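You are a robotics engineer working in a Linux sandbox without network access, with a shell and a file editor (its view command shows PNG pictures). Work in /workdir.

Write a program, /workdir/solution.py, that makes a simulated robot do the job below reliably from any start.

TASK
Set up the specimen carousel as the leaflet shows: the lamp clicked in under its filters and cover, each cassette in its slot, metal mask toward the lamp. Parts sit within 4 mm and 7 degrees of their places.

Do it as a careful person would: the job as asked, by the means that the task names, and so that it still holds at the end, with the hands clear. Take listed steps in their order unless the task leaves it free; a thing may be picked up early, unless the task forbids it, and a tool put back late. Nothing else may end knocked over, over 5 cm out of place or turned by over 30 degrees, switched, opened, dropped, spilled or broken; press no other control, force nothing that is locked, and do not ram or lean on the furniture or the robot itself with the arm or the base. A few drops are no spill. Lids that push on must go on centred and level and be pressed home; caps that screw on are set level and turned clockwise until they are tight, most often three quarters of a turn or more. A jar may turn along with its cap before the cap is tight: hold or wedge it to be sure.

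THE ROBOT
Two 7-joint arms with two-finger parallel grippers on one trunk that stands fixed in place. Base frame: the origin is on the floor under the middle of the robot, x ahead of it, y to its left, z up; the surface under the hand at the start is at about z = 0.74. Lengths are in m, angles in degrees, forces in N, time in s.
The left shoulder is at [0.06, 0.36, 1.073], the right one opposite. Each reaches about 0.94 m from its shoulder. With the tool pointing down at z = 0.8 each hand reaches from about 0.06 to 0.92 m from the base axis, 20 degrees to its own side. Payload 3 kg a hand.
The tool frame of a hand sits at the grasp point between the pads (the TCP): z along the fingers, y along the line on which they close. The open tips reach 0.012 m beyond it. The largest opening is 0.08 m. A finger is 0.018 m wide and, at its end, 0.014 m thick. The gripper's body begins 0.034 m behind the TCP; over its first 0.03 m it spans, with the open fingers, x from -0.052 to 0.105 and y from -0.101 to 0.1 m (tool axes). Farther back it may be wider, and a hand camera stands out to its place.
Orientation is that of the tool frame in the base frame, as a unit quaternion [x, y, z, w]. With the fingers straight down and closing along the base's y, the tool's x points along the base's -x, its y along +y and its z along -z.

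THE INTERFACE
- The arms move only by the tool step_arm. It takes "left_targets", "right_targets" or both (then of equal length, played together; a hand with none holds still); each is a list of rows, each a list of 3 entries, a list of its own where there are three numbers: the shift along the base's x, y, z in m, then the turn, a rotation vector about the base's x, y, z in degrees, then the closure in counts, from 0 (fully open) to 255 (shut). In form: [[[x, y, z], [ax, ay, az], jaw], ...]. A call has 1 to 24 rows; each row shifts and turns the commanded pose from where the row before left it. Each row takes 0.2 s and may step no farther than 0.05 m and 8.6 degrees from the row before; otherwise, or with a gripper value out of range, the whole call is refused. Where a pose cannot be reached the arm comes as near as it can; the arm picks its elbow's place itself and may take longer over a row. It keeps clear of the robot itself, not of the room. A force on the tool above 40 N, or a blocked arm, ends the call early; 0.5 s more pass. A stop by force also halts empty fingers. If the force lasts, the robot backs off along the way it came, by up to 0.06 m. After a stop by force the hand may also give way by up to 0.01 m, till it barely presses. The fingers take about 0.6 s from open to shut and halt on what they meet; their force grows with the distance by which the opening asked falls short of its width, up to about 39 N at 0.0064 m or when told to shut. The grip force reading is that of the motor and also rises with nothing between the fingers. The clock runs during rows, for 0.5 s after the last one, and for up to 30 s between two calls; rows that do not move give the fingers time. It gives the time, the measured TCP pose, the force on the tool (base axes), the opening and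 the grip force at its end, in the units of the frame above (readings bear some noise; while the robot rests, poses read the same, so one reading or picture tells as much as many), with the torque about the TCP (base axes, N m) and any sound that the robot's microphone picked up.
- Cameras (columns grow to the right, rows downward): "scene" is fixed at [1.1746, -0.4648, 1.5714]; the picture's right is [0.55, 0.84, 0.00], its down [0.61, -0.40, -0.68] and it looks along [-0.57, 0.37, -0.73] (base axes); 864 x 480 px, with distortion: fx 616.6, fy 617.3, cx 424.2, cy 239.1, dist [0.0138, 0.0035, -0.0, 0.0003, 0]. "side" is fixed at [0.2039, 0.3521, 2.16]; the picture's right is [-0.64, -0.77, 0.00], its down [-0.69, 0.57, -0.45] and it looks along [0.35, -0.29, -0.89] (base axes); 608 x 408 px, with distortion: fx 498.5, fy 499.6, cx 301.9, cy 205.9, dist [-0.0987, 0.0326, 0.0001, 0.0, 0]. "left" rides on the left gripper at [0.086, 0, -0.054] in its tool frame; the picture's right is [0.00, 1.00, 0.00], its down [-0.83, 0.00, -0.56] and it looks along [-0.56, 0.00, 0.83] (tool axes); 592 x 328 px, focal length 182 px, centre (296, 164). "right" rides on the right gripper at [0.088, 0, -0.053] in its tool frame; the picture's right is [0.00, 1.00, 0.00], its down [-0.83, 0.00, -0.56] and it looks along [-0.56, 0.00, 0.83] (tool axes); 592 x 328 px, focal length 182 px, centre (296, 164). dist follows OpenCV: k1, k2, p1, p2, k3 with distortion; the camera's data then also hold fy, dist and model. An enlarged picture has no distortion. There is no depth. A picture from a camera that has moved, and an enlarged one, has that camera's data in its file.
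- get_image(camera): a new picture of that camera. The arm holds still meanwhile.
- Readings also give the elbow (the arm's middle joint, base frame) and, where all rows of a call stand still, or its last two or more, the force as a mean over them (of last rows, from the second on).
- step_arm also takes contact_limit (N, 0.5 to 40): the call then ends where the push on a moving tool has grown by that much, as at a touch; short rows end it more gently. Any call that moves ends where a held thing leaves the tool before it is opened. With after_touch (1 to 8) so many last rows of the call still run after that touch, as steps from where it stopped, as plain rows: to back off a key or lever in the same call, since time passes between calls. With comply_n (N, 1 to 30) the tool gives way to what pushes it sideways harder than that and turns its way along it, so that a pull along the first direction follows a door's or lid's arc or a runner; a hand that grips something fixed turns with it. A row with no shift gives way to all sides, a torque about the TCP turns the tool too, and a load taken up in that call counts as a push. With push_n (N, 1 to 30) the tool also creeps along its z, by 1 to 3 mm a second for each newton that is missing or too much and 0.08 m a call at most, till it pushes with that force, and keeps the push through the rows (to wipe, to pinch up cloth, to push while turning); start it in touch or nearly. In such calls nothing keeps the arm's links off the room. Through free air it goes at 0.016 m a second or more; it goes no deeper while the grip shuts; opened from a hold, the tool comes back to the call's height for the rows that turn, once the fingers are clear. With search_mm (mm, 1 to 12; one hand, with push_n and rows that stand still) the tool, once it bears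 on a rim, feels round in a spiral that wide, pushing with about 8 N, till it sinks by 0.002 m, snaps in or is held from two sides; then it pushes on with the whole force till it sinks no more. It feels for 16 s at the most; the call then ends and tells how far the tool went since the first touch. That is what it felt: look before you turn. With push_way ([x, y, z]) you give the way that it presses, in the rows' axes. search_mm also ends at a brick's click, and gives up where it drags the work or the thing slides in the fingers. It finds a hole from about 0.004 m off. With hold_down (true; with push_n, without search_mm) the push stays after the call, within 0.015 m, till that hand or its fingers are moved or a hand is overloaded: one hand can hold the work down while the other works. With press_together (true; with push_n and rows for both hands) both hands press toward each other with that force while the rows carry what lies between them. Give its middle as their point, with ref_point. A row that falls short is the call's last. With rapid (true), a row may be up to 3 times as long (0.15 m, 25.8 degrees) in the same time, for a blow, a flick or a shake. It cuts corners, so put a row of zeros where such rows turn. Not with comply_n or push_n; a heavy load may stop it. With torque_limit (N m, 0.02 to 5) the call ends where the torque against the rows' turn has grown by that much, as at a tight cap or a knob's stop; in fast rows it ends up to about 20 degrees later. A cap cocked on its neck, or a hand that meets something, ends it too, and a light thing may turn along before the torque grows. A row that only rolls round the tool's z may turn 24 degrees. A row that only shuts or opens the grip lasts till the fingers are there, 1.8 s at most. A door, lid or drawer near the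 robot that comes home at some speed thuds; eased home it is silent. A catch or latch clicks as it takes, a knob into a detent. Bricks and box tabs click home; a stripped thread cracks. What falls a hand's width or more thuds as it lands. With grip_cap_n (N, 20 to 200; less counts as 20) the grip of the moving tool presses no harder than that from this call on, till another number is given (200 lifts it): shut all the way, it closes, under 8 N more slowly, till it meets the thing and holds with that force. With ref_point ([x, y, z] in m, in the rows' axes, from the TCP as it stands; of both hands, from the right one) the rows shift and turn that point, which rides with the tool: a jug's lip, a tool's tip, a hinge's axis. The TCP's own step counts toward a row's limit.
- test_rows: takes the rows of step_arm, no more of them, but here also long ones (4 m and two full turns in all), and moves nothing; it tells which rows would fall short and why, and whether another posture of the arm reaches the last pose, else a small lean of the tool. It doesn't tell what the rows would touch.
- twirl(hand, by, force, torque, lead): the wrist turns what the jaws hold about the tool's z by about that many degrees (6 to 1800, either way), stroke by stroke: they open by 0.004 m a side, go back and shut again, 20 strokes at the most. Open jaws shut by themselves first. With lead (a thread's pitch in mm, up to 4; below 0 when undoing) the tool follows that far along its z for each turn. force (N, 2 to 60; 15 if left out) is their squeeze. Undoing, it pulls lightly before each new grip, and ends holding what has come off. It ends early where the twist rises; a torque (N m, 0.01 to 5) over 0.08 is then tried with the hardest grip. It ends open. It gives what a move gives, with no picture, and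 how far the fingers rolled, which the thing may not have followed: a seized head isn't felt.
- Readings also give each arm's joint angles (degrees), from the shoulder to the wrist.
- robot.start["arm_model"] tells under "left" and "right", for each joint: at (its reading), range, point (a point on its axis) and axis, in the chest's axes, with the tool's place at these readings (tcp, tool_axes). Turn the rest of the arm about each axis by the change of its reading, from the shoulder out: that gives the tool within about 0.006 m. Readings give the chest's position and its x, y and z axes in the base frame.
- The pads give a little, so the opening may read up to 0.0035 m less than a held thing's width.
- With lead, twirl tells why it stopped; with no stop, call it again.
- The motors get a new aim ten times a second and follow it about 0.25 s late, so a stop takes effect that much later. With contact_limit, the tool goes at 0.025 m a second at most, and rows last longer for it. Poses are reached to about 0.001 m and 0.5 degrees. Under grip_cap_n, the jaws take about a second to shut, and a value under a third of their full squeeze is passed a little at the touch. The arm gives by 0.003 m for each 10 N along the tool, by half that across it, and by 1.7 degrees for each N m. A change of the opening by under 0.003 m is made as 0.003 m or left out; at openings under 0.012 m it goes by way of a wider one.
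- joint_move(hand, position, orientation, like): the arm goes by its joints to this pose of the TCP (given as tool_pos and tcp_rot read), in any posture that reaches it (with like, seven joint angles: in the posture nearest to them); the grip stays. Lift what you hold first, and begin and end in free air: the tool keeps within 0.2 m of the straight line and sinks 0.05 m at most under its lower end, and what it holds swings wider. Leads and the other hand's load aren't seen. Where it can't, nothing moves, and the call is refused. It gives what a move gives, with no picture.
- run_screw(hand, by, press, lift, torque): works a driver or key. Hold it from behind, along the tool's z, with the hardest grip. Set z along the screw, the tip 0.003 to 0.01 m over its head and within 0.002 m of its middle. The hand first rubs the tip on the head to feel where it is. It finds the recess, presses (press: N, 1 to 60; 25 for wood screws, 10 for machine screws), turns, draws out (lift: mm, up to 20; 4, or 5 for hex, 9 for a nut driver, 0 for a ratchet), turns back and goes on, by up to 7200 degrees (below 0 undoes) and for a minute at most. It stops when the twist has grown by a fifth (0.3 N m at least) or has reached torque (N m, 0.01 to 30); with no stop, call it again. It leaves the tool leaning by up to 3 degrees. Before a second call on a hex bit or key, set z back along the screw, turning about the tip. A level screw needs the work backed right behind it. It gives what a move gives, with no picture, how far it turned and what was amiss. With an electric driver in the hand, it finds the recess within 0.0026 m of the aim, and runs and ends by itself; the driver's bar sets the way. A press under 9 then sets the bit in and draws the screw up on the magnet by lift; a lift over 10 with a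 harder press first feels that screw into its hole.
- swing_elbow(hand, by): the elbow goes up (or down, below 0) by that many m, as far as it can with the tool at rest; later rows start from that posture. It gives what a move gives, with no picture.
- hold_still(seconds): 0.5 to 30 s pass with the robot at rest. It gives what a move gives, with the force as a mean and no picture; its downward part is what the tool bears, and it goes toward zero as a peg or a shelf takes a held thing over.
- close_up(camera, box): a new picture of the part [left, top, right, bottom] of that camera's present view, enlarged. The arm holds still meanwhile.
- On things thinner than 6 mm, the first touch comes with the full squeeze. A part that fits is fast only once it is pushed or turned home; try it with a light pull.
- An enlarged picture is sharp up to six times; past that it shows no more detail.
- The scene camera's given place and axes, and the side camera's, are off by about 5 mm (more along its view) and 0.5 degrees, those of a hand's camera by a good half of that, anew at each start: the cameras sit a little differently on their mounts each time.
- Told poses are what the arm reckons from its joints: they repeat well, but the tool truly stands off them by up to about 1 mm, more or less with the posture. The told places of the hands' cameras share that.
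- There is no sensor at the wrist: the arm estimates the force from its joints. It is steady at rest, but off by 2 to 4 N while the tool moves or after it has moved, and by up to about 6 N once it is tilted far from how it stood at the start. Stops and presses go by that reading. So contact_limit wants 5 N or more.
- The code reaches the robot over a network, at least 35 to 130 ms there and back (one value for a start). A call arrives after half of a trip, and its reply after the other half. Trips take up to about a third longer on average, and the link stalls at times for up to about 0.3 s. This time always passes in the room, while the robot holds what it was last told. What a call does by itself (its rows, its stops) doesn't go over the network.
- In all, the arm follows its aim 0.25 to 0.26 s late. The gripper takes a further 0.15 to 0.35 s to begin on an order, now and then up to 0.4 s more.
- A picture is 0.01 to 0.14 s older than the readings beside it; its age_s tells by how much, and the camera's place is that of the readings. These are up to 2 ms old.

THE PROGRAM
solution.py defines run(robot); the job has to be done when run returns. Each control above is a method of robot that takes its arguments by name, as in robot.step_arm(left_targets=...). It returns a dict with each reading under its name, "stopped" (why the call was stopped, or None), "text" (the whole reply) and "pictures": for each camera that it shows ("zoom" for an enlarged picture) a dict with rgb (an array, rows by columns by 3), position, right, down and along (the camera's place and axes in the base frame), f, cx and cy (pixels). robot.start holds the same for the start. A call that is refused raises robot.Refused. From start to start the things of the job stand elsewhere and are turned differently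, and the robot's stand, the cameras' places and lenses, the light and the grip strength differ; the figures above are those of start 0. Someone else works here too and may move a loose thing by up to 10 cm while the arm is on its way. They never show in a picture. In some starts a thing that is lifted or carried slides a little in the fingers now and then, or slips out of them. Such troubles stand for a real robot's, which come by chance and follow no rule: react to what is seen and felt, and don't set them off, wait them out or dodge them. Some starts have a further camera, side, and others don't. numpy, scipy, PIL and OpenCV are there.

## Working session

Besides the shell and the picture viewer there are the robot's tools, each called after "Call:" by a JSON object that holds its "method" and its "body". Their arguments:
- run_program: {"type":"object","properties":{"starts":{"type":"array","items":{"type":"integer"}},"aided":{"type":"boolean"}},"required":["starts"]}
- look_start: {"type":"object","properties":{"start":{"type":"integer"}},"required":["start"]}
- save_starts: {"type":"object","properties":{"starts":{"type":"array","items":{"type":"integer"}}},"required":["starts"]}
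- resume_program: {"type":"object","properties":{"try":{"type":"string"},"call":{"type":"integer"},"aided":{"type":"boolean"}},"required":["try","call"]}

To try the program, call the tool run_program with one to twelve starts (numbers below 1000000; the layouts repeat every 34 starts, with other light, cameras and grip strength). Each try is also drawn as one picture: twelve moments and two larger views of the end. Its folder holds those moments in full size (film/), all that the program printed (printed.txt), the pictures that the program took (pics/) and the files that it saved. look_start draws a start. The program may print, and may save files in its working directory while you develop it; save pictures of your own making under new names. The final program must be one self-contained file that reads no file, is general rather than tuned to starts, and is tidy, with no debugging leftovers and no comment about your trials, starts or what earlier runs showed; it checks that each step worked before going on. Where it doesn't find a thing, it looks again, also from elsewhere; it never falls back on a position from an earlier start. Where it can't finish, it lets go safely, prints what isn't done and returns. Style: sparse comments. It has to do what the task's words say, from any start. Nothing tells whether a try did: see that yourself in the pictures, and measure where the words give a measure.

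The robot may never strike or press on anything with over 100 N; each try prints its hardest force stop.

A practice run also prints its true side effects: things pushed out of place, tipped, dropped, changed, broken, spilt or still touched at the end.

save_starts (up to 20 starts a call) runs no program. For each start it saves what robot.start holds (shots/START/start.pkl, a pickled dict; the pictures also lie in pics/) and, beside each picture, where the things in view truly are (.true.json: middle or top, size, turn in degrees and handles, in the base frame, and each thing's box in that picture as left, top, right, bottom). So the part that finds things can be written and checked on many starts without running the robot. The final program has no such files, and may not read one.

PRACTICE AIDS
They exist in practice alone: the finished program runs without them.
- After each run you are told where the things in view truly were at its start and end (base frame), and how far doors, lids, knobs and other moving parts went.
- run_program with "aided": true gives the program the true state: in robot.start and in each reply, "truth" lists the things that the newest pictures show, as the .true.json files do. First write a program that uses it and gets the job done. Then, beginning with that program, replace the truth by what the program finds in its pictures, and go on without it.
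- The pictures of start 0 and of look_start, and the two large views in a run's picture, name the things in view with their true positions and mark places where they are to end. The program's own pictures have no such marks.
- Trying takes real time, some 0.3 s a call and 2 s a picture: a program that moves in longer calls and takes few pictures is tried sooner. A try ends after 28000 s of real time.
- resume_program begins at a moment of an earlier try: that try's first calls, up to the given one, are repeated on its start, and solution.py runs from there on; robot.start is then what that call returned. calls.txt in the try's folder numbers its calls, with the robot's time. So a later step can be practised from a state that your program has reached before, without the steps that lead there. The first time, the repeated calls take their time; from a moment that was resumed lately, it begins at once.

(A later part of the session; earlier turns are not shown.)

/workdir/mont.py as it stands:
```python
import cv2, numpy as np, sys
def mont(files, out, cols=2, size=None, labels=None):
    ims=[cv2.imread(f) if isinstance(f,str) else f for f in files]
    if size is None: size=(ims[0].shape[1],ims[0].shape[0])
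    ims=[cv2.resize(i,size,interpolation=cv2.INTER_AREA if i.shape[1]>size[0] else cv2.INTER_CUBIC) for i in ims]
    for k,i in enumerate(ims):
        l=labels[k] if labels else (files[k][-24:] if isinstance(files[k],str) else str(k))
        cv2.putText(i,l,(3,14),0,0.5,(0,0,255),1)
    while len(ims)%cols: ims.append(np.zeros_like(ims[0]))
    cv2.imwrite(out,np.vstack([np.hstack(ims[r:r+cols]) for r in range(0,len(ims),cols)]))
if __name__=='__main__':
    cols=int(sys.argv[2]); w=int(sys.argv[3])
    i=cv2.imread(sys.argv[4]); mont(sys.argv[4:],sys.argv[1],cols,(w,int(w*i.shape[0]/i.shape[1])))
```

```bash
cd /workdir && sed -n 293,560p src/g_job.py
```

```text
            passed = HANDOVER + (crowding(found["tool"], others["tool"], found["width"].max()) + others["cost"]).min(1)
            cost = found["cost"] + np.minimum(DETOUR, np.minimum(direct, passed))
            tools = part.pose @ found["tool"]
            some = np.argsort(cost + 100 * arm.chain.beyond(tools))[:80]
            postures, strain = follow(arm, [tools[some], backed(tools[some])], join(), fixed, 5 * MM)
            cost = cost[some] + strain + travel(arm, postures[:, -1])
            k = cost.argmin()
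            plans.append((cost[k], arm, found[some[k]], rooms[some[k]], postures[k]))
        return min((plan for plan in plans if np.isfinite(plan[0])), key=lambda plan: plan[0], default=None)

    def plan_nudge(self, part, ends, fixed, limit):
        """The best push that brings the cost of a pick under a limit: the arm, its track and the part's; or None."""
        plan = None
        for kind, point, way, length, lays in nudges(part, fixed):
            pushed = Part(part.name, part.shape).place(lays[-1])
            tracks = [(*pushing_track(arm, part, point, way, length, fixed, self.cloth), arm) for arm in self.arms]
            cost, tools, posture, arm = min(tracks, key=lambda track: track[0])
            cost = NUDGE + cost / 2 + 10 * length + 3 * self.by_cloth(pushed.boxes, 0)
            cost += sum(setback for tried, setback in part.pushes if tried == kind)
            pick = cost < limit and self.plan_pick(pushed, ends, fixed)
            if pick and pick[0] + cost < limit:
                limit, plan = pick[0] + cost, (kind, arm, posture, tools, lays)
        return plan

    def blocker(self, part, ends, waiting):
        """A loose part that lies on this one or keeps the hands from it; or None."""
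        others = [other for other in self.loose(part, *waiting) if not other.stuck]
        on_top = [other for other in others if covers(other, part)]
        if on_top:
            return max(on_top, key=lambda other: other.middle[2])
        plan = self.plan_pick(part, ends, self.obstacles(part))
        if plan and plan[0] < 7:
            return None
        free = self.plan_pick(part, ends, self.obstacles(part, *others))
        if not free or plan and plan[0] < free[0] + 4:
            return None
        tool = part.pose @ free[2]["tool"]
        hand = join(tool, backed(tool, 0.03), backed(tool))[:, None] @ hand_boxes(free[2]["width"] + 2 * free[3])
        return min(others, key=lambda other: clearance(hand, other.boxes).min())

    def examine(self, arm, part, doubted):
        """Measures a part and its neighbours from near by; gives the view, unless all had to be looked for anew."""
        wide = self.look(arm, part.middle + CUBE * (0.11, 0.11, 0.01))
        views = [self.look(arm, apply(part.pose, part.shape.corners), part.middle + CUBE * 0.03)]
        self.sight(part, views)
        neighbours = [other for other in self.loose(part) + [self.rack] if other.sure
                      and size((other.middle - part.middle)[:2]) < 0.06 + other.shape.radius]
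        for other in neighbours:
            self.recheck(other, [wide])
        if all(other.sure or other in doubted for other in neighbours):
            return views
        doubted += neighbours
        self.take_stock(self.ring(arm, part.middle, 0.38))
        return []

    def nudge(self, part, ends, waiting, limit, doubted):
        """Pushes a lying cassette to where the fingers get at it better, or puts aside what hinders that;
        whether there was a way."""
        if part not in self.cassettes or abs(part.pose[2, 0]) < 0.6 or len(part.pushes) >= 6:
            return False
        others = self.loose(part, *waiting)
        for fixed in (self.obstacles(part), self.obstacles(part, *others))[:1 + bool(others)]:
            plan = self.plan_nudge(part, ends, fixed, limit)
            if plan:
                break
        else:
            return False
        (kind, arm, posture, tools, lays), before = plan, part.pose
        swept = join(join(tools, raised(tools, 0.04))[:, None] @ hand_boxes(0), lays[5:, None] @ part.shape.boxes)
        hindrance = min(others, key=lambda other: clearance(swept[None], other.boxes)[0], default=None)
        if len(fixed) < len(self.obstacles(part)) and clearance(swept[None], hindrance.boxes)[0] < 0:
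            self.move(hindrance, waiting + [part])
            return True
        self.go(arm, posture)
        if self.examine(arm, part, doubted) and not part.off(before, 4 * MM, 6):
            part.pushes.append((kind, 1.5))
            rack = self.rack.pose
            self.push(arm, part.pose @ inverse(before) @ tools)
            part.place(lays[-1])
            part.sure, part.misses, part.ghosts = False, [], []
            self.look_for(part)
            if rack is not None and self.rack.off(rack, 8 * MM, 4):
                part.pushes[-1] = kind, np.inf
        return True

    def push(self, arm, tools):
        start, end = tools[0], pose((tools[-1] - tools[0])[:3, 3] * (1, 1, 0))
        arm.set_jaws(0)
        arm.line(raised(start, 0.025), touch=10, must=True)
        if arm.line(start, step=0.004, touch=6)["stopped"]:
            arm.shift(0.7 * MM * Z)
        if (arm.tool - start)[2, 3] < 3 * MM:
            arm.line(end @ arm.tool, step=0.005, touch=8)
            arm.shift(-3 * MM * unit(end[:3, 3]), touch=8)
        arm.shift(0.06 * Z)
        arm.set_jaws(0.04)

    def pick(self, part, ends, waiting):
        """Picks a part up, having put aside what is in the way."""
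        views, doubted, pushable = [], [], True
        for _ in range(20):
            blocker = self.blocker(part, ends, waiting)
            if blocker:
                self.move(blocker, waiting + [part])
                views = []
                continue
            plan = self.plan_pick(part, ends, self.obstacles(part))
            if pushable and (not plan or views and plan[2]["cost"] > AWKWARD):
                pushable = self.nudge(part, ends, waiting, plan[0] if plan else np.inf, doubted)
                if pushable:
                    views = []
                    continue
            if not plan:
                part.sure = False
                raise Trouble(f"no hand gets at the {part.name}")
            _, arm, grip, room, postures = plan
            gap, tilt = apart(backed(part.pose @ grip["tool"]), arm.tool)
            arm.set_jaws(grip["width"] + 2 * room)
            if views and views[-1].camera is arm.camera and gap < 0.03 and tilt < 20:
                break
            self.go(arm, postures[-1])
            views = self.examine(arm, part, doubted)
        else:
            raise Trouble(f"the {part.name} doesn't come free")
        self.close_on(arm, part, grip, views)
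        self.lift_out(arm)

    def close_on(self, arm, part, grip, views):
        if differ(backed(part.pose @ grip["tool"]), arm.tool, 4 * MM, 3):
            arm.line(backed(part.pose @ grip["tool"]))
        arm.line(backed(part.pose @ grip["tool"], 0.03), touch=10, must=True)
        before = part.pose
        self.sight(part, views[-1:] + [self.look(arm, apply(part.pose, part.shape.corners))])
        if part.off(before, 6 * MM, 8):
            raise Trouble(f"the {part.name} has shifted")
        tool = part.pose @ grip["tool"]
        arm.line(backed(tool, 0.024))
        if arm.line(tool, step=0.004, touch=7)["stopped"]:
            arm.line(backed(arm.tool, 0.7 * MM))
        if (tool - arm.tool)[:3, 3] @ tool[:3, 2] > grip["spare"] + 0.5 * MM or not arm.grasp(grip["width"]):
            part.misses.append(tool)
            part.sure = len(part.misses) % 3 > 0
            raise Trouble(f"the fingers missed the {part.name}")
        if arm.opening > grip["width"] + 1.5 * MM and self.by_cloth(part.boxes, 0.03):
            part.misses.append(tool)
            part.sure = False
            raise Trouble(f"the fingers have cloth along with the {part.name}")
        arm.hold(part)

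    def lift_out(self, arm):
        part, lay = arm.held, arm.held.pose
        if self.between_holders(part):
            self.ease_out(arm)
        elif not part.stands:
            rise, slide = way_out(arm, join(self.obstacles(), self.cloth))
            if slide.any():
                arm.shift(rise, step=0.005)
                arm.shift(slide, step=0.005, touch=10)
        arm.shift(0.025 * (part.pose[:3, 2] if part.stands else Z), step=0.006)
        arm.shift(0.045 * Z, step=0.015)
        if self.by_cloth(lay @ part.shape.boxes, 0.012):
            self.untangle(arm, lay)
        self.sight_load(arm)

    def between_holders(self, part):
        """Whether a cassette lies flat between two of the rack's holders, whose gap is a little less than its width."""
        if part not in self.cassettes or self.rack.pose is None:
            return False
        local = inverse(self.rack.pose) @ part.pose
        x, _, z = apply(local, np.outer([0.02, 0.098], Z)).T
        return (np.abs(np.abs(x) - 37.5 * MM).max() < 4 * MM and z.min() < 0.019 and abs(local[2, 1]) < 0.15
                and abs(apply(local, part.shape.middle)[1]) < 0.135)

    def ease_out(self, arm):
        """Lifts a cassette a little, and gives it up if the rack comes along."""
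        part, before = arm.held, arm.tool
        arm.shift(0.015 * Z, step=0.004)
        view = self.look(arm, part.middle + CUBE * (0.07, 0.07, 0))
        finder = Finder(self.rack.shape, [view], self.known(self.rack))
        lifted, left = (finder.best([raised(self.rack.pose, height)], NEARBY).quality for height in (0.013, 0))
        if lifted > left:
            arm.line(before, step=0.004, touch=8)
            arm.release()
            part.stuck = True
            raise Trouble(f"the {part.name} is wedged in the rack")

    def by_cloth(self, boxes, gap):
        return clearance(raised(boxes, 0.015)[None], self.cloth, gap + 0.04)[0] < gap

    def trails_cloth(self, arm):
        """Whether the other hand, looking from the side, sees cloth hang from the held part."""
        corners = apply(arm.held.pose, arm.held.shape.corners)
        below = np.r_[corners[:, :2].mean(0), corners[:, 2].min() - 0.02]
        towards = azimuth(below - (0.45, -0.15 * arm.side, 0))
        if not any(self.face(arm.other, below, towards + by, 75, distance, 34)
                   for distance in (0.45, 0.6) for by in (0, 25, -25)):
            return False
        view = self.look(arm.other, below + CUBE * (0.1, 0.1, 0.05))
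        across = below + np.arange(-0.08, 0.08, MM)[:, None] * view.pose[:3, 0]
        colours = view.colours(view.project(across + np.array([[[0.008]], [[-0.008]]]) * Z))
        return ((MATCH[PAINT["teal"], colour_codes(colours)] > 0.5).sum(1) > 6).all()

    def untangle(self, arm, lay):
        """Cloth can catch on a part that lay in it. It is taken off over its own place, the caught end down."""
        part, before = arm.held, arm.tool
        arm.shift(0.11 * Z)
        if not self.trails_cloth(arm):
            return
        heap = np.average(self.cloth[:, :3, 3], 0, self.cloth[:, 1, 1])
        near, far = sorted([0 * Z, part.shape.height * Z], key=lambda end: size(apply(lay, end) - heap))
        end, way = apply(part.pose, near), unit(part.pose[:3, :3] @ (near - far))
        spot = np.r_[(apply(lay, near) + 0.045 * unit(heap - apply(lay, near)))[:2], TABLE + 0.08]
        tools = pose(spot) @ turn(unit(np.cross(Z, way)), np.arange(45, -1, -15)) @ pose(-end) @ arm.tool
        _, cost = follow(arm, [tools, raised(tools, 0.15)], join(), self.obstacles(), MM)
        low = tools[np.isfinite(cost).argmax()] if np.isfinite(cost).any() else before
        for other in self.loose():
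            other.sure = other.sure and not self.by_cloth(other.boxes, 0.12)
        for stray in (0.08, 0.08, 0.08, 0.12, 0.12, 0.12):
            if not self.strip(arm, low, near, stray):
                arm.line(low)
                arm.shake(0.22)
            arm.line(raised(low, 0.11))
            if not self.trails_cloth(arm):
                return
        arm.line(raised(low, -0.03), touch=8)
        arm.release()
        part.stuck = True
        raise Trouble(f"the {part.name} is caught in the cloth")

    def strip(self, arm, low, end, stray):
        """The other hand holds the cloth that hangs from an end of the held part, while that is drawn out of it;
        whether there was a way."""
        helper, plan = arm.other, stripping_track(arm, low, end, stray, self.airspace())
        if not plan:
            return False
        hang, pull, tool, posture = plan
        arm.line(hang)
        helper.set_jaws(FULL_OPENING)
        try:
            self.go(helper, posture)
        except Trouble:
            return False
        helper.line(tool, step=0.015, touch=10)
        helper.set_jaws(0)
        try:
            arm.shift(pull, step=0.005, touch=23)
        finally:
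            helper.set_jaws(FULL_OPENING)
            helper.line(backed(helper.tool, 0.1))
        self.park(helper)
        return True

    # ------------------------------------------------------------ passing on and putting down

    def hand_over(self, giver, takes):
        """Passes the held part to the other hand; whether there was a way."""
        plan = meeting(giver, takes, self.airspace())
        if not plan:
            return False
        (grip, gives, gets), part, taker = plan, giver.held, giver.other
        self.go(giver, gives[0])
        taker.set_jaws(grip["width"] + 16 * MM)
        self.go(taker, gets[-1])
        for distance in (BACK, 0.03):
            tool = part.pose @ grip["tool"]
            if distance < BACK:
                taker.line(backed(tool, distance))
            corners = apply(part.pose, part.shape.corners)
```

```bash
cd /workdir && cat src/f_plan.py
```

```text
# ---------------------------------------------------------------- planning

BACK = 0.08
ROOMS = {6 * MM: 0, 3.5 * MM: 0.6, 1.8 * MM: 1.8}
FINGERTIPS = np.array(list(itertools.product(np.linspace(-9, 9, 7), np.linspace(-14, 14, 9), (6, 12)))) * MM
HANDOVER, NUDGE, AWKWARD, DETOUR = 1.5, 1, 4, 7
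GRID = np.stack(np.meshgrid(np.arange(0.25, 1, 0.01), np.arange(-0.65, 0.655, 0.01), TABLE, indexing="ij"), -1)[:, :, 0]


def backed(tools, distance=BACK):
    return tools @ pose(-distance * Z)


def follow(arm, stages, rigid, fixed, needed):
    """The postures through stages of tool poses, and each track's cost: infinite if out of reach or blocked."""
    postures, cost = [None], np.zeros(len(stages[0]))
    for tools in stages:
        q, reached = arm.chain.solve(tools, postures[-1])
        free = clearance(arm.boxes(q, rigid), fixed) > needed
        cost = np.maximum(cost, np.where(reached & free, arm.chain.strain(q), np.inf))
        postures.append(q)
    return np.stack(postures[1:], 1), cost


def travel(arm, q):
    return 0.25 * np.abs(q - arm.q).max(-1)


def crowding(tools, others, width):
    """The cost of two hands on one part, for each pair of a tool pose and one of the others."""
    hand = hand_boxes(width + 12 * MM)
    room = np.array([np.minimum(clearance(tools[:, None] @ hand, other @ PALM),
                                3 * clearance(tools[:, None] @ hand, other @ fingers(width)))
                     for other in others]).reshape(len(others), len(tools)).T
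    return np.where(room > 12 * MM, 2 * (1 - room / 0.03), np.inf)


def approachable(part, fixed, cloth):
    """The grips by which a hand gets at a part where it lies, with their costs and the room beside each finger."""
    found = part.shape.grips
    tilt = angle((part.pose @ found["tool"])[:, :3, 2], -Z)
    found, tilt = found[tilt < 48], tilt[tilt < 48]
    tools = part.pose @ found["tool"]

    def room_for(poses, boxes):
        return clearance(poses[:, None] @ boxes, fixed, 5 * MM) / MM

    hand = hand_boxes(found["width"].max(initial=0) + 8 * MM)
    way = np.minimum.reduce([room_for(tools, PALM)] + [room_for(poses, hand) for poses in (
        backed(tools, 0.03), backed(tools), raised(tools, 0.03), raised(tools, 0.07))])
    costs = np.full((len(ROOMS), len(found)), np.inf)
    for width, (k, (room, cost)) in itertools.product(np.unique(found["width"]), enumerate(ROOMS.items())):
        some = (found["width"] == width) & (way > 0) & (costs.min(0) > cost + 0.3)
        swept = fingers(width + 2 * room, room)
        tight = room_for(tools[some], swept)
        loose = np.minimum(way[some], room_for(backed(tools[some], 3 * MM), swept))
        costs[k, some] = np.where((tight > -2.5) & (loose > -1.5),
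                                  cost + np.maximum(0, 0.5 - tight) + 3 * (1 - loose / 5) ** 2, np.inf)
    found["cost"] += costs.min(0) + (tilt / 40) ** 2
    for missed in part.misses:
        found["cost"] += 3 * np.exp(-size((tools - missed)[:, :3, 3] / 0.012) ** 2)
    found["cost"] += (5 - clearance(tools[:, None] @ hand, cloth, 5 * MM) / MM) / 4
    free = np.isfinite(found["cost"])
    return found[free], np.array(list(ROOMS))[costs.argmin(0)][free]


def way_out(arm, fixed):
    """The shift that brings a part that was just taken hold of out from under things, so that it can be lifted."""
    part = arm.held
    ways = heading(azimuth(part.pose[:3, 2]) + np.arange(0, 360, 45))
    slides = np.concatenate([0 * ways[:1]] + [ways * d * MM for d in (12, 24, 36, 50)])
    rises, slides = np.repeat([3, 8, 14, 20], len(slides))[:, None] * MM * Z, np.tile(slides, (4, 1))
    path = np.stack([rises + share * slides for share in (0, 0.33, 0.67, 1)]
                    + [rises + slides + up * MM * Z for up in (4, 9, 15, 22, 30, 40)], 1)
    load = join(part.boxes, arm.tool @ hand_boxes(arm.opening))
    room = clearance(pose(path.reshape(-1, 1, 3)) @ load, fixed, MM).reshape(len(path), -1) / MM
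    best = (np.maximum(0, 0.5 - room).sum(1) + 60 * size(slides) + 100 * size(rises)).argmin()
    return rises[best], slides[best]


def relief(boxes, origin):
    """The heights of the things that stand on the table, on a millimetre grid."""
    heights = np.full((400, 400), TABLE, np.float32)
    for corners in sorted(apply(boxes, CUBE), key=lambda corners: corners[:, 2].max()):
        if corners[:, 2].min() < TABLE + 0.022:
            outline_ = cv2.convexHull(np.int32((corners[:, :2] - origin) / MM + 0.5))
            cv2.fillConvexPoly(heights, outline_, corners[:, 2].max())
    return heights.T


def nudges(part, fixed):
    """Pushes on a lying cassette: the kind, the point, the way, the length, and the poses that it should go through."""
    up, centred, origin = np.sign(part.pose[2, 0]), pose(-part.shape.middle), part.middle[:2] - 0.2
    heights, step, gyration = relief(fixed, origin), 3 * MM, 0.036 ** 2
    underside = np.array([(-3.5 * up, y, z) for z in range(1, 112, 2) for y in np.linspace(-18, 18, 15)
                          if abs(y) < (15.5 if z < 19 else 13 if z > 98 else 19)]) * MM
    slopes = join(turn(Y, np.arange(-12, 13, 4))[:, None] @ turn(X, np.arange(-36, 37, 6))
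                  @ pose(axes=aligned(X, up * Z)) @ centred)

    def sunk(poses):
        points = apply(poses, underside)
        u, v = np.moveaxis(np.int32((points[..., :2] - origin) / MM + 0.5), -1, 0)
        return heights[u, v] - points[..., 2]

    def at_rest(at):
        trials = pose(apply(at, part.shape.middle)) @ turn(Z, azimuth(at[:3, 2])) @ slopes
        depths = sunk(trials).max(1)
        return raised(trials[depths.argmin()], depths.min())

    def jam(at):
        return np.clip(sunk(at) - MM, 0, 4 * MM).sum()

    for k, (point, way) in enumerate(part.shape.push_points):
        point, way = np.multiply(point, (up, 1, 1)) * MM, heading(azimuth(part.pose[:3, :3] @ way))
        lays, level = [at_rest(part.pose)], part.pose
        while len(lays) <= 25:
            middle = apply(level, part.shape.middle)
            lever = (apply(level, point) - middle) * (1, 1, 0)
            shift = step * (gyration * way + lever * (lever @ way)) / (gyration + lever @ lever)
            move = pose(middle + shift, spin(np.cross(lever, shift) / gyration)) @ pose(-middle)
            level = move @ level
            if jam(level) > 1.2 * jam(part.pose) + 0.04 or sunk(move @ lays[-1]).max() > 3 * MM:
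                break  # climbing over the rack would drag it along
            lays.append(at_rest(level))
            if len(lays) % 5 == 1:
                touched = np.r_[apply(part.pose, point)[:2], apply(join(*lays), point[None])[..., 2].min()]
                yield k, touched, way, (len(lays) - 1) * step, join(*lays)


def leaning(towards, by):
    """The tool's axes when it points down, or leans by these angles to any side."""
    leans = join(pose(), turn(heading(np.arange(0, 360, 45)).repeat(len(by), 0), np.tile(by, 8)))
    return join(leans[:, None] @ turn(Z, towards + np.arange(0, 360, 90)) @ FROM_ABOVE)


def pushing_track(arm, part, point, way, length, fixed, cloth):
    """How shut fingers best make a push: the cost, the tool's poses at its start and end, and the posture above."""
    axes = leaning(azimuth(way), (10, 20, 30))
    overlaps, axes = np.repeat([10, 7, 4.5, 2.5], len(axes))[:, None], np.tile(axes, (4, 1, 1))
    skin = apply(axes, FINGERTIPS)
    lowest = skin[..., 2].min(1, keepdims=True)
    weights = (np.exp(skin @ way / MM) * (skin[..., 2] < lowest + (overlaps - 1) * MM))[..., None]
    nose = np.c_[((skin * weights).sum(1) / weights.sum(1))[:, :2], lowest + overlaps * MM]
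    starts = pose(point - 5 * MM * way - nose) @ axes
    stroke = (length + 5 * MM) * way
    room = clearance(starts[:, None] @ hand_boxes(0), part.boxes, 3 * MM) + MM
    for share, up in itertools.product((0, 1, 0.5, 0.25, 0.75), (0, 0.04)):
        moved = (pose(share * stroke + up * Z) @ starts[room > 0])[:, None] @ hand_boxes(0)
        room[room > 0] = np.minimum(room[room > 0], clearance(moved, fixed, 3 * MM))
    cost = 6 / overlaps[:, 0] + np.where(room > 0, 1 - room / (3 * MM), np.inf)
    cost += (angle(starts[:, :3, 2], -Z) / 30) ** 2 + 4 * (clearance(starts[:, None] @ fingers(0), cloth) < 0)
    some = np.argsort(cost + 100 * arm.chain.beyond(starts))[:100]
    tools = pose(np.linspace(0, 1, 4)[:, None, None] * stroke) @ starts[some]
    postures, strain = follow(arm, [tools[-1], tools[0], raised(tools[0], 0.06)], join(), fixed, 5 * MM)
    cost = cost[some] + strain + travel(arm, postures[:, -1])
    return cost.min(), tools[:, cost.argmin()], postures[cost.argmin(), -1]


def covers(other, part):
    """Whether the other thing would be lifted along with the part."""
    lifted = raised(part.pose, np.array([[4], [8], [14], [22], [35], [50]]) * MM)[:, None] @ part.shape.boxes
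    return clearance(lifted, other.boxes).min() < -2.5 * MM and other.middle[2] > part.middle[2] - 8 * MM


def seat_tracks(arm, part, holds, place, fixed):
    """For each way to hold a part: how it is best turned at its place, the postures from there up, and the cost."""
    turns = part.shape.turns
    tools = join(place @ turns @ holds[:, None])
    heights = np.arange(0.045, 0.2, 0.005)
    clear = clearance(raised(place, heights[:, None])[:, None] @ part.shape.boxes, fixed) > 0.022
    width = part.shape.grips["width"][0]
    postures, cost = follow(arm, [tools, raised(tools, heights[clear.argmax()])], hand_boxes(width + 9 * MM), fixed, MM)
    if not part.shape.is_round:
        cost += 3 * (tools[:, :3, 0] @ place[:3, 0] > 0)
    cost = (cost + 0.3 * travel(arm, postures[:, -1])).reshape(len(holds), len(turns))
    best = cost.argmin(1)
    return turns[best], postures[np.arange(len(holds)) * len(turns) + best], cost.min(1)


def meeting(giver, takes, fixed):
    """Where the other hand can take a held part by one of these grips: the grip and both arms' postures; or None."""
    taker, held = giver.other, inverse(giver.grip)
    costs = takes["cost"] + crowding(held[None], takes["tool"], giver.width)[0]
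    x, y, z, swing, tilt = np.array(list(itertools.product(
        (0.36, 0.42, 0.48), (-0.12, 0, 0.12), (0.88, 0.93, 1, 1.07), range(-60, 61, 30), (-25, 0, 25)))).T
    odd = (np.abs(x - 0.42) + np.abs(y)) * 4 + (z - 0.88) * 8 + (swing / 60) ** 2 + (tilt / 35) ** 2
    spots = pose(np.c_[x, y, z]) @ turn(Z, swing - 90 * giver.side) @ turn(Y, tilt)
    load = join(hand_boxes(giver.width), giver.grip @ giver.held.shape.boxes)
    for k in [k for k in np.argsort(costs)[:6] if np.isfinite(costs[k])]:
        take = takes["tool"][k]
        up = 0.01 * held[:3, 0] - held[:3, 2] - take[:3, 2]
        between = pose((held + take)[:3, 3] / 2, aligned(up, held[:3, 2] - take[:3, 2]))
        for some in np.split(np.argsort(odd), [100]):
            at = spots[some] @ inverse(between)
            gives, cost = follow(giver, [at @ held, backed(at @ held)], load, fixed, 0.02)
            gets, more = follow(taker, [at @ take, backed(at @ take)], hand_boxes(FULL_OPENING), fixed, 0.02)
            cost += more + odd[some] + travel(giver, gives[:, 0]) + travel(taker, gets[:, 1])
            for n in np.argsort(cost)[:8]:
                limbs = [arm.chain.limbs(q[n, :1]) for arm, q in ((giver, gives), (taker, gets))]
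                if np.isfinite(cost[n]) and clearance(limbs[0], limbs[1][0])[0] > 0.01:
                    return takes[k], gives[n], gets[n]
    return None


def stripping_track(arm, low, end, stray, fixed):
    """How the other hand gets at what hangs from an end of a held part: this tool's pose, straying only so far from
    over the given one, its pull from there, the other tool's pose, and the posture before that; or None."""
    helper, towards = arm.other, azimuth(low[:3, 3] - arm.other.chain.points[1])
    swing, slope, roll, drop = np.array(list(itertools.product(
        range(-30, 31, 10), (-15, 0, 15, 30), (0, 180), (0.035, 0.05, 0.065)))).T
    axes = turn(Z, towards + swing) @ turn(Y, slope - 90) @ FROM_ABOVE @ turn(Z, roll) @ pose(0.012 * Z)
    pull = 0.12 * unit((low @ arm.grip)[:3, :3] @ (arm.held.shape.middle - end) + 0.02 * Z)
    for nearer, up in itertools.product(np.arange(0, stray + MM, 0.04), (0.06, 0.1, 0.14, 0.17)):
        hang = pose(up * Z - nearer * heading(towards)) @ low
        q, reached = arm.chain.solve(pose(np.outer((0, 0.5, 1), pull)) @ hang, arm.q)
        tools = pose(apply(hang @ arm.grip, end) - drop[:, None] * Z) @ axes
        postures, cost = follow(helper, [tools, backed(tools, 0.1)], hand_boxes(FULL_OPENING),
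                                join(fixed, arm.boxes(q)), 6 * MM)
        cost += 50 * drop + (np.abs(slope) + np.abs(swing)) / 30 + travel(helper, postures[:, -1])
        for k in np.argsort(cost)[:3 * reached.all()]:
            if np.isfinite(cost[k]) and helper.route(postures[k, -1], join(fixed, arm.boxes(q[:1]))) is not None:
                return hang, pull, tools[k], postures[k, -1]
    return None


def resting_track(arm, spots, fixed):
    """Where a held part can be put down: the tool's pose there and the postures from there up; or None."""
    shape = arm.held.shape
    tools = join(turn(Z, np.arange(0, 360, 30))[:, None] @ shape.laid @ inverse(arm.grip))
    tools = tools[angle(tools[:, :3, 2], -Z) < 50]
    hand = hand_boxes(arm.width + 9 * MM)
    for some in np.array_split(spots, len(spots) // 6 + 1):
        at = join(pose(some)[:, None] @ tools)
        if not len(at):
            break
        at = raised(at, np.maximum(0, TABLE - apply(at, apply(hand[:6], CUBE).reshape(-1, 3))[..., 2].min(1))[:, None])
        postures, cost = follow(arm, [raised(at, 4 * MM), raised(at, BACK)], hand, fixed, 3 * MM)
        cost += travel(arm, postures[:, -1])
        if np.isfinite(cost.min()):
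            return at[cost.argmin()], postures[cost.argmin()]
    return None


def table_colours(views):
    """For each point of the grid: the shares of teal and of grey, or NaN where no view shows it."""
    points = GRID.reshape(-1, 3)
    found, seen = np.zeros((2, len(points))), np.zeros(len(points))
    for view in views:
        pixels = view.project(points)
        shown = view.holds(pixels) & (angle(view.eye - points, Z) < 55)
        u, v = np.int32(pixels[shown] * view.shrink).T
        shown[shown] = ~view.cover(view.blockers)[v, u]
        found += MATCH[[[PAINT["teal"]], [PAINT["metal"]]], colour_codes(view.colours(pixels[None]))] * shown
        seen += shown
    return (found / np.where(seen, seen, np.nan)).reshape(2, *GRID.shape[:2])


def cloth_boxes(teal):
    strips = []
    for row, covered in zip(GRID / MM, cv2.morphologyEx(np.uint8(teal > 0.4), cv2.MORPH_OPEN, np.ones((5, 5)))):
        for first, after in np.flatnonzero(np.diff(np.r_[0, covered, 0])).reshape(-1, 2):
            strips.append(pose(row[0] * (MM, 0, MM)) @ box(5, (row[first, 1] - 5, row[after - 1, 1] + 5), (14, 40)))
    return join(*strips)
```

```bash
cd /workdir && cat dev.py xt.py t_cloth.py; ls runs/046_start177/rec | grep -i trail; ls runs/046_start172/rec | grep -i trail
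```

```text
# dev wrapper: logs and saves views; the program itself never sees the truth
import sys,os,time,pickle,functools,traceback
os.environ.setdefault('OMP_NUM_THREADS','1'); os.environ.setdefault('OPENBLAS_NUM_THREADS','1')
sys.path.insert(0,'/workdir')
import lib
from lib import *
np.set_printoptions(precision=1,suppress=True,linewidth=200)
class S: t=0; truth=[]; job=None; n=0; fit=None; depth=0; f=None
def log(*a): print('%6.1f'%S.t,*a,file=S.f,flush=True)
class Spy:
    def __init__(s,r): s.r=r; s.start=r.start; s.Refused=r.Refused; s.calls=0
    def __getattr__(s,k):
        def f(**a):
            try: r=getattr(s.r,k)(**a)
            except s.Refused as e:
                log('   REFUSED',k,str(e)[:50],a.get('hand'),np.array(a.get('position',0))*100,np.array(a.get('like',0)),'from',[np.degrees(x.q) for x in S.job.arms]); raise
            s.calls+=1; S.t=r.get('time',S.t); S.calls=s.calls
            if r.get('truth'): S.truth=r['truth']
            heard=[l for l in r['text'].split('\n') if 'heard' in l or 'search' in l]
            if r['stopped'] or heard: log('   #%d'%s.calls,k,(r['stopped'] or '')[:90],heard,[np.array(r.get(n+'_ft_force',0)) for n in('left','right') if n+'_targets' in a])
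            return r
        return f
def err(part,P):
    key={'lamp':'xenon','cover':'cover','narrow filter':'narrow','wide filter':'wide'}.get(part.name,part.name.split()[-1])
    m=apply(P,part.shape.middle); c=[t for t in S.truth if key in t['name']]
    if not c: return ''
    t=min(c,key=lambda t:size(m-t['centre'])); s='err %s tilt %.1f/%d'%((m-t['centre'])*1e3,angle(P[:3,2],Z),t['tilt'])
    if key=='cassette': s+=' yaw %.1f'%((azimuth(P[:3,1])-t['yaw']+90)%180-90)
    return s
def save(tag,part,views,known,start):
    S.n+=1
    pickle.dump(dict(tag=tag,name=part.name,pose=part.pose,start=start,known=[(k.name,k.pose) for k in known],truth=S.truth,tools={a.name:a.tool for a in S.job.arms},
      views=[dict(png=cv2.imencode('.png',v.rgb)[1],told=v.told,f=v.f,centre=v.centre,cam=v.camera.name,offset=v.camera.offset,gain=v.camera.gain,blockers=v.blockers,shrink=v.shrink) for v in views]),open('rec/%03d_%s_%s.pkl'%(S.n,tag,part.name.split()[0]),'wb'))
    return S.n
b0=Finder.best
def best(s,*a,**k):
    r=b0(s,*a,**k); S.fit=r; S.views=s.views; return r
Finder.best=best
def fq(): return 's%.2f q%.2f/%.2f n%d'%(S.fit.score,S.fit.quality,S.fit.latest,S.fit.count) if S.fit else 'none'
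def wrap(name,after):
    f0=getattr(Job,name)
    def f(j,*a,**k):
        part=next((x for x in a if isinstance(x,Part)),None) or next((x.held for x in a if isinstance(x,Arm)),None); start=part.pose if part else None; r=None
        try: r=f0(j,*a,**k); return r
        finally:
            try: after(j,part,start,a,r)
            except Exception: log(traceback.format_exc(limit=-1))
    setattr(Job,name,f)
def seen(tag):
    def after(j,part,start,a,r):
        if part.pose is None: return
        d=apart(start,part.pose,part.shape.middle)
        if tag=='recheck' and d[0]<0.003 and part.sure: return
        n=save(tag,part,S.views,j.known(part),start)
        log(' ',n,tag,part.name.split()[0],fq(),'moved %.1f %.1f'%(d[0]*1e3,d[1]),err(part,part.pose),'' if part.sure else 'UNSURE')
    return after
for n in('sight','sight_load','gauge','recheck'): wrap(n,seen(n))
def stock(j,*a):
    log('stock',' | '.join('%s %s'%(p.name.split()[0],'?' if not p.sure else '') for p in j.parts+[j.rack,j.leaflet,j.carousel] if not p.sure),'cloth',len(j.cloth))
    if j.surveys==1:
        s=int(os.getcwd().split('start')[-1]); pickle.dump(({p.name:p.pose for p in j.parts+[j.rack,j.leaflet,j.carousel]},j.cloth,j.ground),open('/workdir/data/%d.world'%(s%34),'wb'))
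        log('cams',[(untwist(x.camera.offset)*([1e3]*3+[57]*3),x.camera.gain*100) for x in j.arms])
    save('stock',j.carousel,a[2][0],j.known(),None)
wrap('take_stock',stock)
def lined(j,part,start,a,r):
    if r is not None: log('    line_up',(r-a[0].tool)[:3,3]*1e3,'%.1f deg'%apart(r,a[0].tool)[1],'carousel',fq(),(S.fit.pose[2,3]-TABLE).round(4))
wrap('line_up',lined)
wrap('press_home',lambda j,p,s,a,r:log('    pressed, to go',(a[0].tool-a[1])[:3,3]*1e3))
wrap('hand_over',lambda j,p,s,a,r:log('  hand_over',r))
wrap('put_down',lambda j,p,s,a,r:log('  put_down',r))
def trail(j,p,s,a,r):
    log('    trails_cloth',r)
    if S.view is not None: cv2.imwrite('rec/trail%d_%s.png'%(S.calls,r),S.view.rgb[...,::-1])
wrap('trails_cloth',trail)
l0=Job.look
def look(j,*a): S.view=l0(j,*a); return S.view
Job.look=look
r0=Job.review
def review(j): log('REVIEW #%d'%S.calls); keep(j); return r0(j)
Job.review=review
p0=Job.push
def push(j,arm,tools):
    p=min(j.loose(),key=lambda p:size(p.middle-tools[0][:3,3])); log('  PUSH #%d'%S.calls,arm.name,p.name,'roll %.0f'%np.degrees(np.arcsin(p.pose[2,1])),apply(inverse(p.pose),apply(tools[0],TIP*Z))*1e3,p.pose[:3,:3].T@(tools[-1]-tools[0])[:3,3]*1e3,'lean %.0f'%angle(tools[0][:3,2],-Z),'rack',j.rack.middle*1e3); return p0(j,arm,tools)
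Job.push=push
lf0=Job.look_for
def look_for(j,p):
    b=p.pose; lf0(j,p)
    if b is not None: log('    look_for',p.name,'off %.0f mm %.0f deg'%tuple(np.array(apart(b,p.pose,p.shape.middle))*(1e3,1)),'roll %.0f'%np.degrees(np.arcsin(p.pose[2,1])),err(p,p.pose),'rack',j.rack.middle*1e3)
Job.look_for=look_for
c0=Job.close_on
def close_on(j,arm,part,grip,views):
    G=grip['tool']; log('  close_on #%d'%S.calls,arm.name,part.name,'cost %.1f w %.0f open %.0f'%(grip['cost'],grip['width']*1e3,arm.opening*1e3),'tip',apply(G,TIP*Z)*1e3,'z',G[:3,2]*10); return c0(j,arm,part,grip,views)
Job.close_on=close_on
m0=Job.move
def move(j,part,waiting=()):
    log('MOVE #%d'%S.calls,part.name,[w.name for w in waiting]); keep(j)
    return m0(j,part,waiting)
def keep(j):
    st=dict(things={p.name:(p.pose,p.sure,p.seated,p.last_seen,p.misses,p.ghosts) for p in j.things},cloth=j.cloth,ground=j.ground,surveys=j.surveys,
        arms=[(a.jaw,a.shut,a.held and a.held.name,a.grip,a.width,a.camera.offset,a.camera.gain) for a in j.arms])
    if not os.path.exists('rec/state%d'%S.calls): pickle.dump(st,open('rec/state%d'%S.calls,'wb'))
Job.move=move
def restore(j,st):
    for p in j.things: p.pose,p.sure,p.seated,p.last_seen,p.misses,p.ghosts=st['things'][p.name]
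    j.cloth,j.ground,j.surveys=st['cloth'],st.get('ground',j.ground),st['surveys']
    for a,x in zip(j.arms,st['arms']):
        a.jaw,a.shut,h,a.grip,a.width,a.camera.offset,a.camera.gain=x; a.taken=a.grip; a.held=next((p for p in j.parts if p.name==h),None)
g0=Arm.grasp
def grasp(a,w): r=g0(a,w); log('    grasp',a.name,'%.1f/%.1f'%(a.opening*1e3,w*1e3),r); return r
Arm.grasp=grasp
w0=lib.way_out
def way_out(a,f):
    r=w0(a,f)
    if r[1].any(): log('    way_out',r[0]*1e3,r[1]*1e3)
    return r
lib.way_out=way_out
class Enough(BaseException): pass
def say(*a):
    log('!!',*a); S.troubles.append('%.0f %s'%(S.t,str(a[0])[4:52]))
    if S.cap and (len(S.troubles)>=S.cap or S.t>S.t0+2400): S.cap=0; raise Enough
lib.print=say
def verdict(robot):
    T={}
    for c in('scene','side'):
        try: robot.get_image(camera=c)
        except robot.Refused: continue
        if len(S.truth)>len(T): T=S.truth
    if not T: return ''
    c=[t for t in T if 'carousel' in t['name']][0]; C=np.array(c['centre']); cas=[t for t in T if 'cassette' in t['name']]; o=[]; worst=[0,0]
    rows=[(col,C+SLOT_RADIUS*MM*heading(c['yaw']-70+40*k)-1.5*MM*heading(c['yaw']-90)+61*MM*Z,c['yaw']-160+40*k,cas[k:k+1] if len(cas)==9 else cas) for k,col in enumerate(RING)]
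    rows+=[(n,C-1.5*MM*heading(c['yaw']-90)+z*MM*Z,None,[t for t in T if n in t['name']]) for n,z in(('xenon',61),('narrow',60.5),('wide',61.5),('cover',124))]
    for n,p,yaw,cand in rows:
        if not cand: o.append(n+' unseen'); continue
        t=min(cand,key=lambda t:size(p-t['centre'])); e=size(p-t['centre'])*1e3; a=max(t.get('tilt',0),0 if yaw is None else abs((t['yaw']-yaw+180)%360-180))
        if e>3 or a>4.5: o.append('%s %.1fmm %ddeg'%(n,e,a))
    return 'OFF: '+', '.join(o) if o else 'ALL IN PLACE'
def run(robot,upto=None,state=None,cap=9,job=None):
    os.makedirs('rec',exist_ok=True); S.f=open('log.txt','w'); S.calls=0; t0=time.time(); robot=Spy(robot); S.troubles=[]; S.cap=cap; S.t0=S.t=robot.start.get('time',0)
    if state:
        import re; first=pickle.load(open('/workdir/runs/%s/rec/start'%state[0],'rb')); robot.start={**first,**{k:v for k,v in robot.start.items() if k not in('pictures','arm_model')}}
    pickle.dump({k:v for k,v in robot.start.items()},open('rec/start','wb'))
    j=S.job=Job(robot)
    if state: restore(j,pickle.load(open('/workdir/runs/%s/rec/state%d'%state,'rb'))); j.begin=lambda:None
    if state:
        for a in j.arms: a.camera.mount=inverse(pose(first[a.name+'_tool_pos'],Rotation.from_quat(first[a.name+'_tcp_rot']).as_matrix()))@picture_pose(first['pictures'][a.name])
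    if upto:
        i0=Job.install
        Job.install=lambda j,p:i0(j,p) if j.parts.index(p) in upto else None
    try: job(j,robot) if job else j.work()
    except (Trouble,Enough) as t: log('STOP',repr(t))
    except Exception: log(traceback.format_exc()); print('CRASH',traceback.format_exc(limit=-1)[-200:])
    if job: return
    S.cap=0; j.finish(); v=verdict(robot); log(v)
    print('sim %.0f real %.0f cpu %.0f troubles %d'%(S.t,time.time()-t0,time.process_time(),len(S.troubles)-1),v[:150])
# cloth experiment: pick the part, report how the cloth moved
import sys; sys.path.insert(0,'/workdir')
import dev,lib
from lib import *
def shirt(robot,tag,ref=[]):
    for c in ('side','scene','right','left'):
        try: r=robot.get_image(camera=c)
        except robot.Refused: continue
        t=[t for t in r.get('truth',[]) if 'shirt' in t['name']]
        if t:
            t=t[0]; p=np.array([t['centre']]+t['own_corners']+[t['neck']])
            if not ref: ref.append(p)
            d=(p-ref[0])*1e3; s='%s centre %s own %s neck %s'%(tag,d[0].round(),size(d[1:5]).round(),d[5].round()); dev.log(s); return s
def make(name):
    def f(j,robot):
        part=next(p for p in j.parts if p.name.startswith(name))
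        s0=Job.strip
        def strip(j,*a):
            shirt(robot,'before strip'); r=s0(j,*a); shirt(robot,'after strip %s'%r); return r
        Job.strip=strip
        t0=lib.stripping_track
        def track(arm,low,end,*a):
            r=t0(arm,low,end,*a)
            if r: dev.log('  hang end',apply(r[0]@arm.grip,end)*1e3,'pull',r[1]*1e3,'pinch',r[2][:3,3]*1e3)
            return r
        lib.stripping_track=track
        u0=Job.untangle
        def untangle(j,arm,lay):
            dev.log('  ends',apply(lay,np.outer([0,0.112],Z))*1e3); shirt(robot,'lifted'); return u0(j,arm,lay)
        Job.untangle=untangle
        c0=Job.close_on
        def close_on(j,*a): shirt(robot,'close'); return c0(j,*a)
        Job.close_on=close_on
        j.pick(part,{arm:j.seating_grips(arm,part) for arm in j.arms},[])
        print(shirt(robot,'end'))
    return f
import sys,glob,pickle,numpy as np
np.set_printoptions(linewidth=200)
for r in sorted(sum([glob.glob('runs/'+a) for a in sys.argv[1:]],[])):
    T=[]
    for f in sorted(glob.glob(r+'/rec/[0-9]*.pkl')):
        T+=[t for t in pickle.load(open(f,'rb'))['truth'] if 'shirt' in t['name']]
    if not T: continue
    pts=lambda t:np.array([t['centre']]+t['own_corners']+[t['neck']])
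    d=(pts(T[-1])-pts(T[0]))*1e3
    if np.abs(d).max()>8: print(r[5:],'centre',d[0].round(),'own',np.linalg.norm(d[1:5],axis=1).round(),'neck',d[5].round(),'open',T[-1]['lies_open'])
trail610_True.png
trail625_False.png
trail967_False.png
trail1005_True.png
trail1010_True.png
trail1017_True.png
trail649_True.png
trail664_True.png
trail677_True.png
trail690_True.png
trail879_True.png
trail884_True.png
trail889_True.png
trail894_True.png
trail909_True.png
trail921_False.png
trail974_True.png
trail984_True.png
trail991_True.png
trail998_True.png
```

```bash
cd /workdir && python3 mont.py v/a.png 2 600 runs/046_start177/rec/trail610_True.png runs/046_start177/rec/trail625_False.png; grep -n "MOVE #570" -A48 runs/046_start177/log.txt | cut -c1-200
```

```text
198: 699.0 MOVE #570 yellow cassette []
199: 699.0 MOVE #570 blue cassette ['yellow cassette']
200- 706.8   97 sight blue s0.71 q0.74/0.74 n187 moved 0.5 3.1 err [-0.1 -0.1  0.7] tilt 77.5/78 yaw -0.4 
201- 706.8   close_on #575 right blue cassette cost 1.8 w 38 open 45 tip [ 3.5  0.  23. ] z [10.  0. -0.]
202- 711.8   98 sight blue s0.83 q0.78/0.76 n368 moved 0.1 0.2 err [-0.  -0.1  0.6] tilt 77.7/78 yaw -0.4 
203- 716.1     grasp right 37.4/37.5 True
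204- 719.1   99 sight_load blue s0.68 q0.65/0.65 n179 moved 0.2 0.6 err [ 0.5 -0.7  0.7] tilt 78.1/78 yaw 0.1 
205- 721.9   100 sight_load blue s0.72 q0.47/0.47 n179 moved 0.9 0.3 err [-0.2  0.1  0.5] tilt 90.0/90 yaw 0.3 
206- 730.3   101 sight blue s0.75 q0.64/0.64 n181 moved 1.2 0.7 err [ 0.3  0.1 -0.3] tilt 89.5/89 yaw 0.1 
207- 730.3   put_down True
208- 734.8   102 sight yellow s0.67 q0.68/0.68 n171 moved 0.7 179.5 err [ 0.2 -0.6  1.6] tilt 89.2/90 yaw -0.0 
209- 734.8   close_on #597 right yellow cassette cost 0.7 w 38 open 50 tip [ 6.8  0.  51.8] z [9.7 0.  2.6]
210- 740.2   103 sight yellow s0.76 q0.69/0.66 n352 moved 0.1 1.1 err [ 0.2 -0.6  1.5] tilt 89.4/90 yaw -0.0 
211- 744.5     grasp right 37.4/37.5 True
212- 744.5     way_out [0. 0. 8.] [16.7 17.2  0. ]
213- 754.1     trails_cloth True
214- 788.7     trails_cloth False
215- 788.7   104 sight_load yellow s0.61 q0.42/0.42 n183 moved 1.1 1.0 err [-0.2  0.2  0.1] tilt 134.8/135 yaw 0.2 
216- 802.6   105 sight_load yellow s0.66 q0.38/0.38 n372 moved 0.8 0.3 err [-0.1 -0.9  0.3] tilt 47.9/48 yaw -0.2 
217- 804.1   106 sight_load yellow s0.59 q0.36/0.29 n367 moved 0.8 0.2 err [ 0.  -1.3 -0.1] tilt 47.9/48 yaw -0.2 
218- 808.2     grasp left 25.4/25.6 True
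219- 811.0   107 sight_load yellow s0.81 q0.49/0.51 n337 moved 0.3 0.3 err [-0.1 -1.2  0.8] tilt 47.7/48 yaw -0.1 
220- 811.0   hand_over True
221- 822.5   108 sight_load yellow s0.56 q0.66/0.66 n166 moved 1.5 0.3 err [ 0.1 -0.8 -0.2] tilt 0.9/1 yaw -0.5 
222- 822.5     line_up [   0.4    1.2 -119.9] 0.4 deg carousel s0.24 q0.35/0.35 n231 -0.0001
223- 828.3   109 sight_load yellow s0.56 q0.66/0.66 n167 moved 0.3 0.2 err [ 0.3 -0.6  0.1] tilt 0.9/1 yaw 0.1 
224- 828.3     line_up [  0.2  -0.1 -22. ] 0.1 deg carousel s0.23 q0.27/0.27 n144 0.0001
225- 829.5   110 sight_load yellow s0.56 q0.67/0.67 n173 moved 0.3 0.1 err [ 0.2 -0.5 -0.1] tilt 0.8/1 yaw 0.1 
226- 829.5     line_up [  0.5   0.1 -20.8] 0.2 deg carousel s0.23 q0.33/0.33 n143 0.0001
227- 834.0    #657 step_arm stopped in row 14 (left hand): the force on the tool changed by as much as was asked; the  [] [array([ 0.9, -0.2, -0.1])]
228- 834.0     pressed, to go [ 0.5 -0.3  0.1]
229- 837.4   111 gauge yellow s0.48 q0.54/0.54 n202 moved 4.0 3.7 err [0.4 0.2 0.2] tilt 3.7/4 yaw -0.1 
230- 837.4   close_on #661 left yellow cassette cost 0.1 w 26 open 34 tip [ -0.8   0.  101.7] z [-1.7  0.  -9.8]
231- 841.2   112 sight yellow s0.66 q0.60/0.62 n403 moved 0.3 0.1 err [0.3 0.3 0.4] tilt 3.8/4 yaw -0.0 
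232- 845.7     grasp left 25.4/25.6 True
233- 850.9   113 gauge yellow s0.46 q0.53/0.53 n202 moved 3.8 3.7 err [-0.5  0.1  0.2] tilt 3.7/4 yaw 0.1 
234- 850.9   close_on #672 left yellow cassette cost 0.1 w 26 open 34 tip [ -0.8   0.  101.7] z [-1.7  0.  -9.8]
235- 854.6   114 sight yellow s0.64 q0.59/0.61 n403 moved 0.1 0.2 err [-0.5  0.   0.2] tilt 3.9/4 yaw -0.0 
236- 858.9     grasp left 25.4/25.6 True
237- 864.2   115 gauge yellow s0.54 q0.58/0.58 n201 moved 2.2 1.8 err [ 0.4 -0.1  0.3] tilt 1.7/2 yaw 0.1 
238- 864.2 MOVE #683 teal cassette []
239- 884.7   116 recheck pink s0.69 q0.43/0.47 n612 moved 3.9 1.2 err [ 0.5  0.6 -0. ] tilt 90.8/90 yaw 1.1 
240- 884.7 stock  cloth 18
241- 884.7     look_for teal cassette off 6 mm 7 deg roll -11 err [-0.2 -0.3 -0.1] tilt 95.2/95 yaw -0.3 rack [ 636.4 -157.9  750.5]
242- 892.6   118 sight teal s0.75 q0.71/0.71 n187 moved 0.6 0.7 err [-0.2 -0.   0.4] tilt 94.6/95 yaw -0.4 
243- 892.6   close_on #724 right teal cassette cost 0.4 w 38 open 51 tip [ 3.5  0.  41. ] z [10.  0. -0.]
244- 896.3   119 sight teal s0.87 q0.74/0.72 n374 moved 0.1 0.2 err [-0.1 -0.   0.3] tilt 94.6/95 yaw -0.4 
245- 900.7     grasp right 37.4/37.5 True
246- 903.7   120 sight_load teal s0.67 q0.64/0.64 n185 moved 0.5 0.3 err [0.1 0.2 0.7] tilt 94.9/95 yaw -0.4 
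247- 913.9   121 sight_load teal s0.58 q0.33/0.34 n368 moved 0.7 0.3 err [ 0.1 -0.3  0.6] tilt 35.0/35 yaw 0.1 
```

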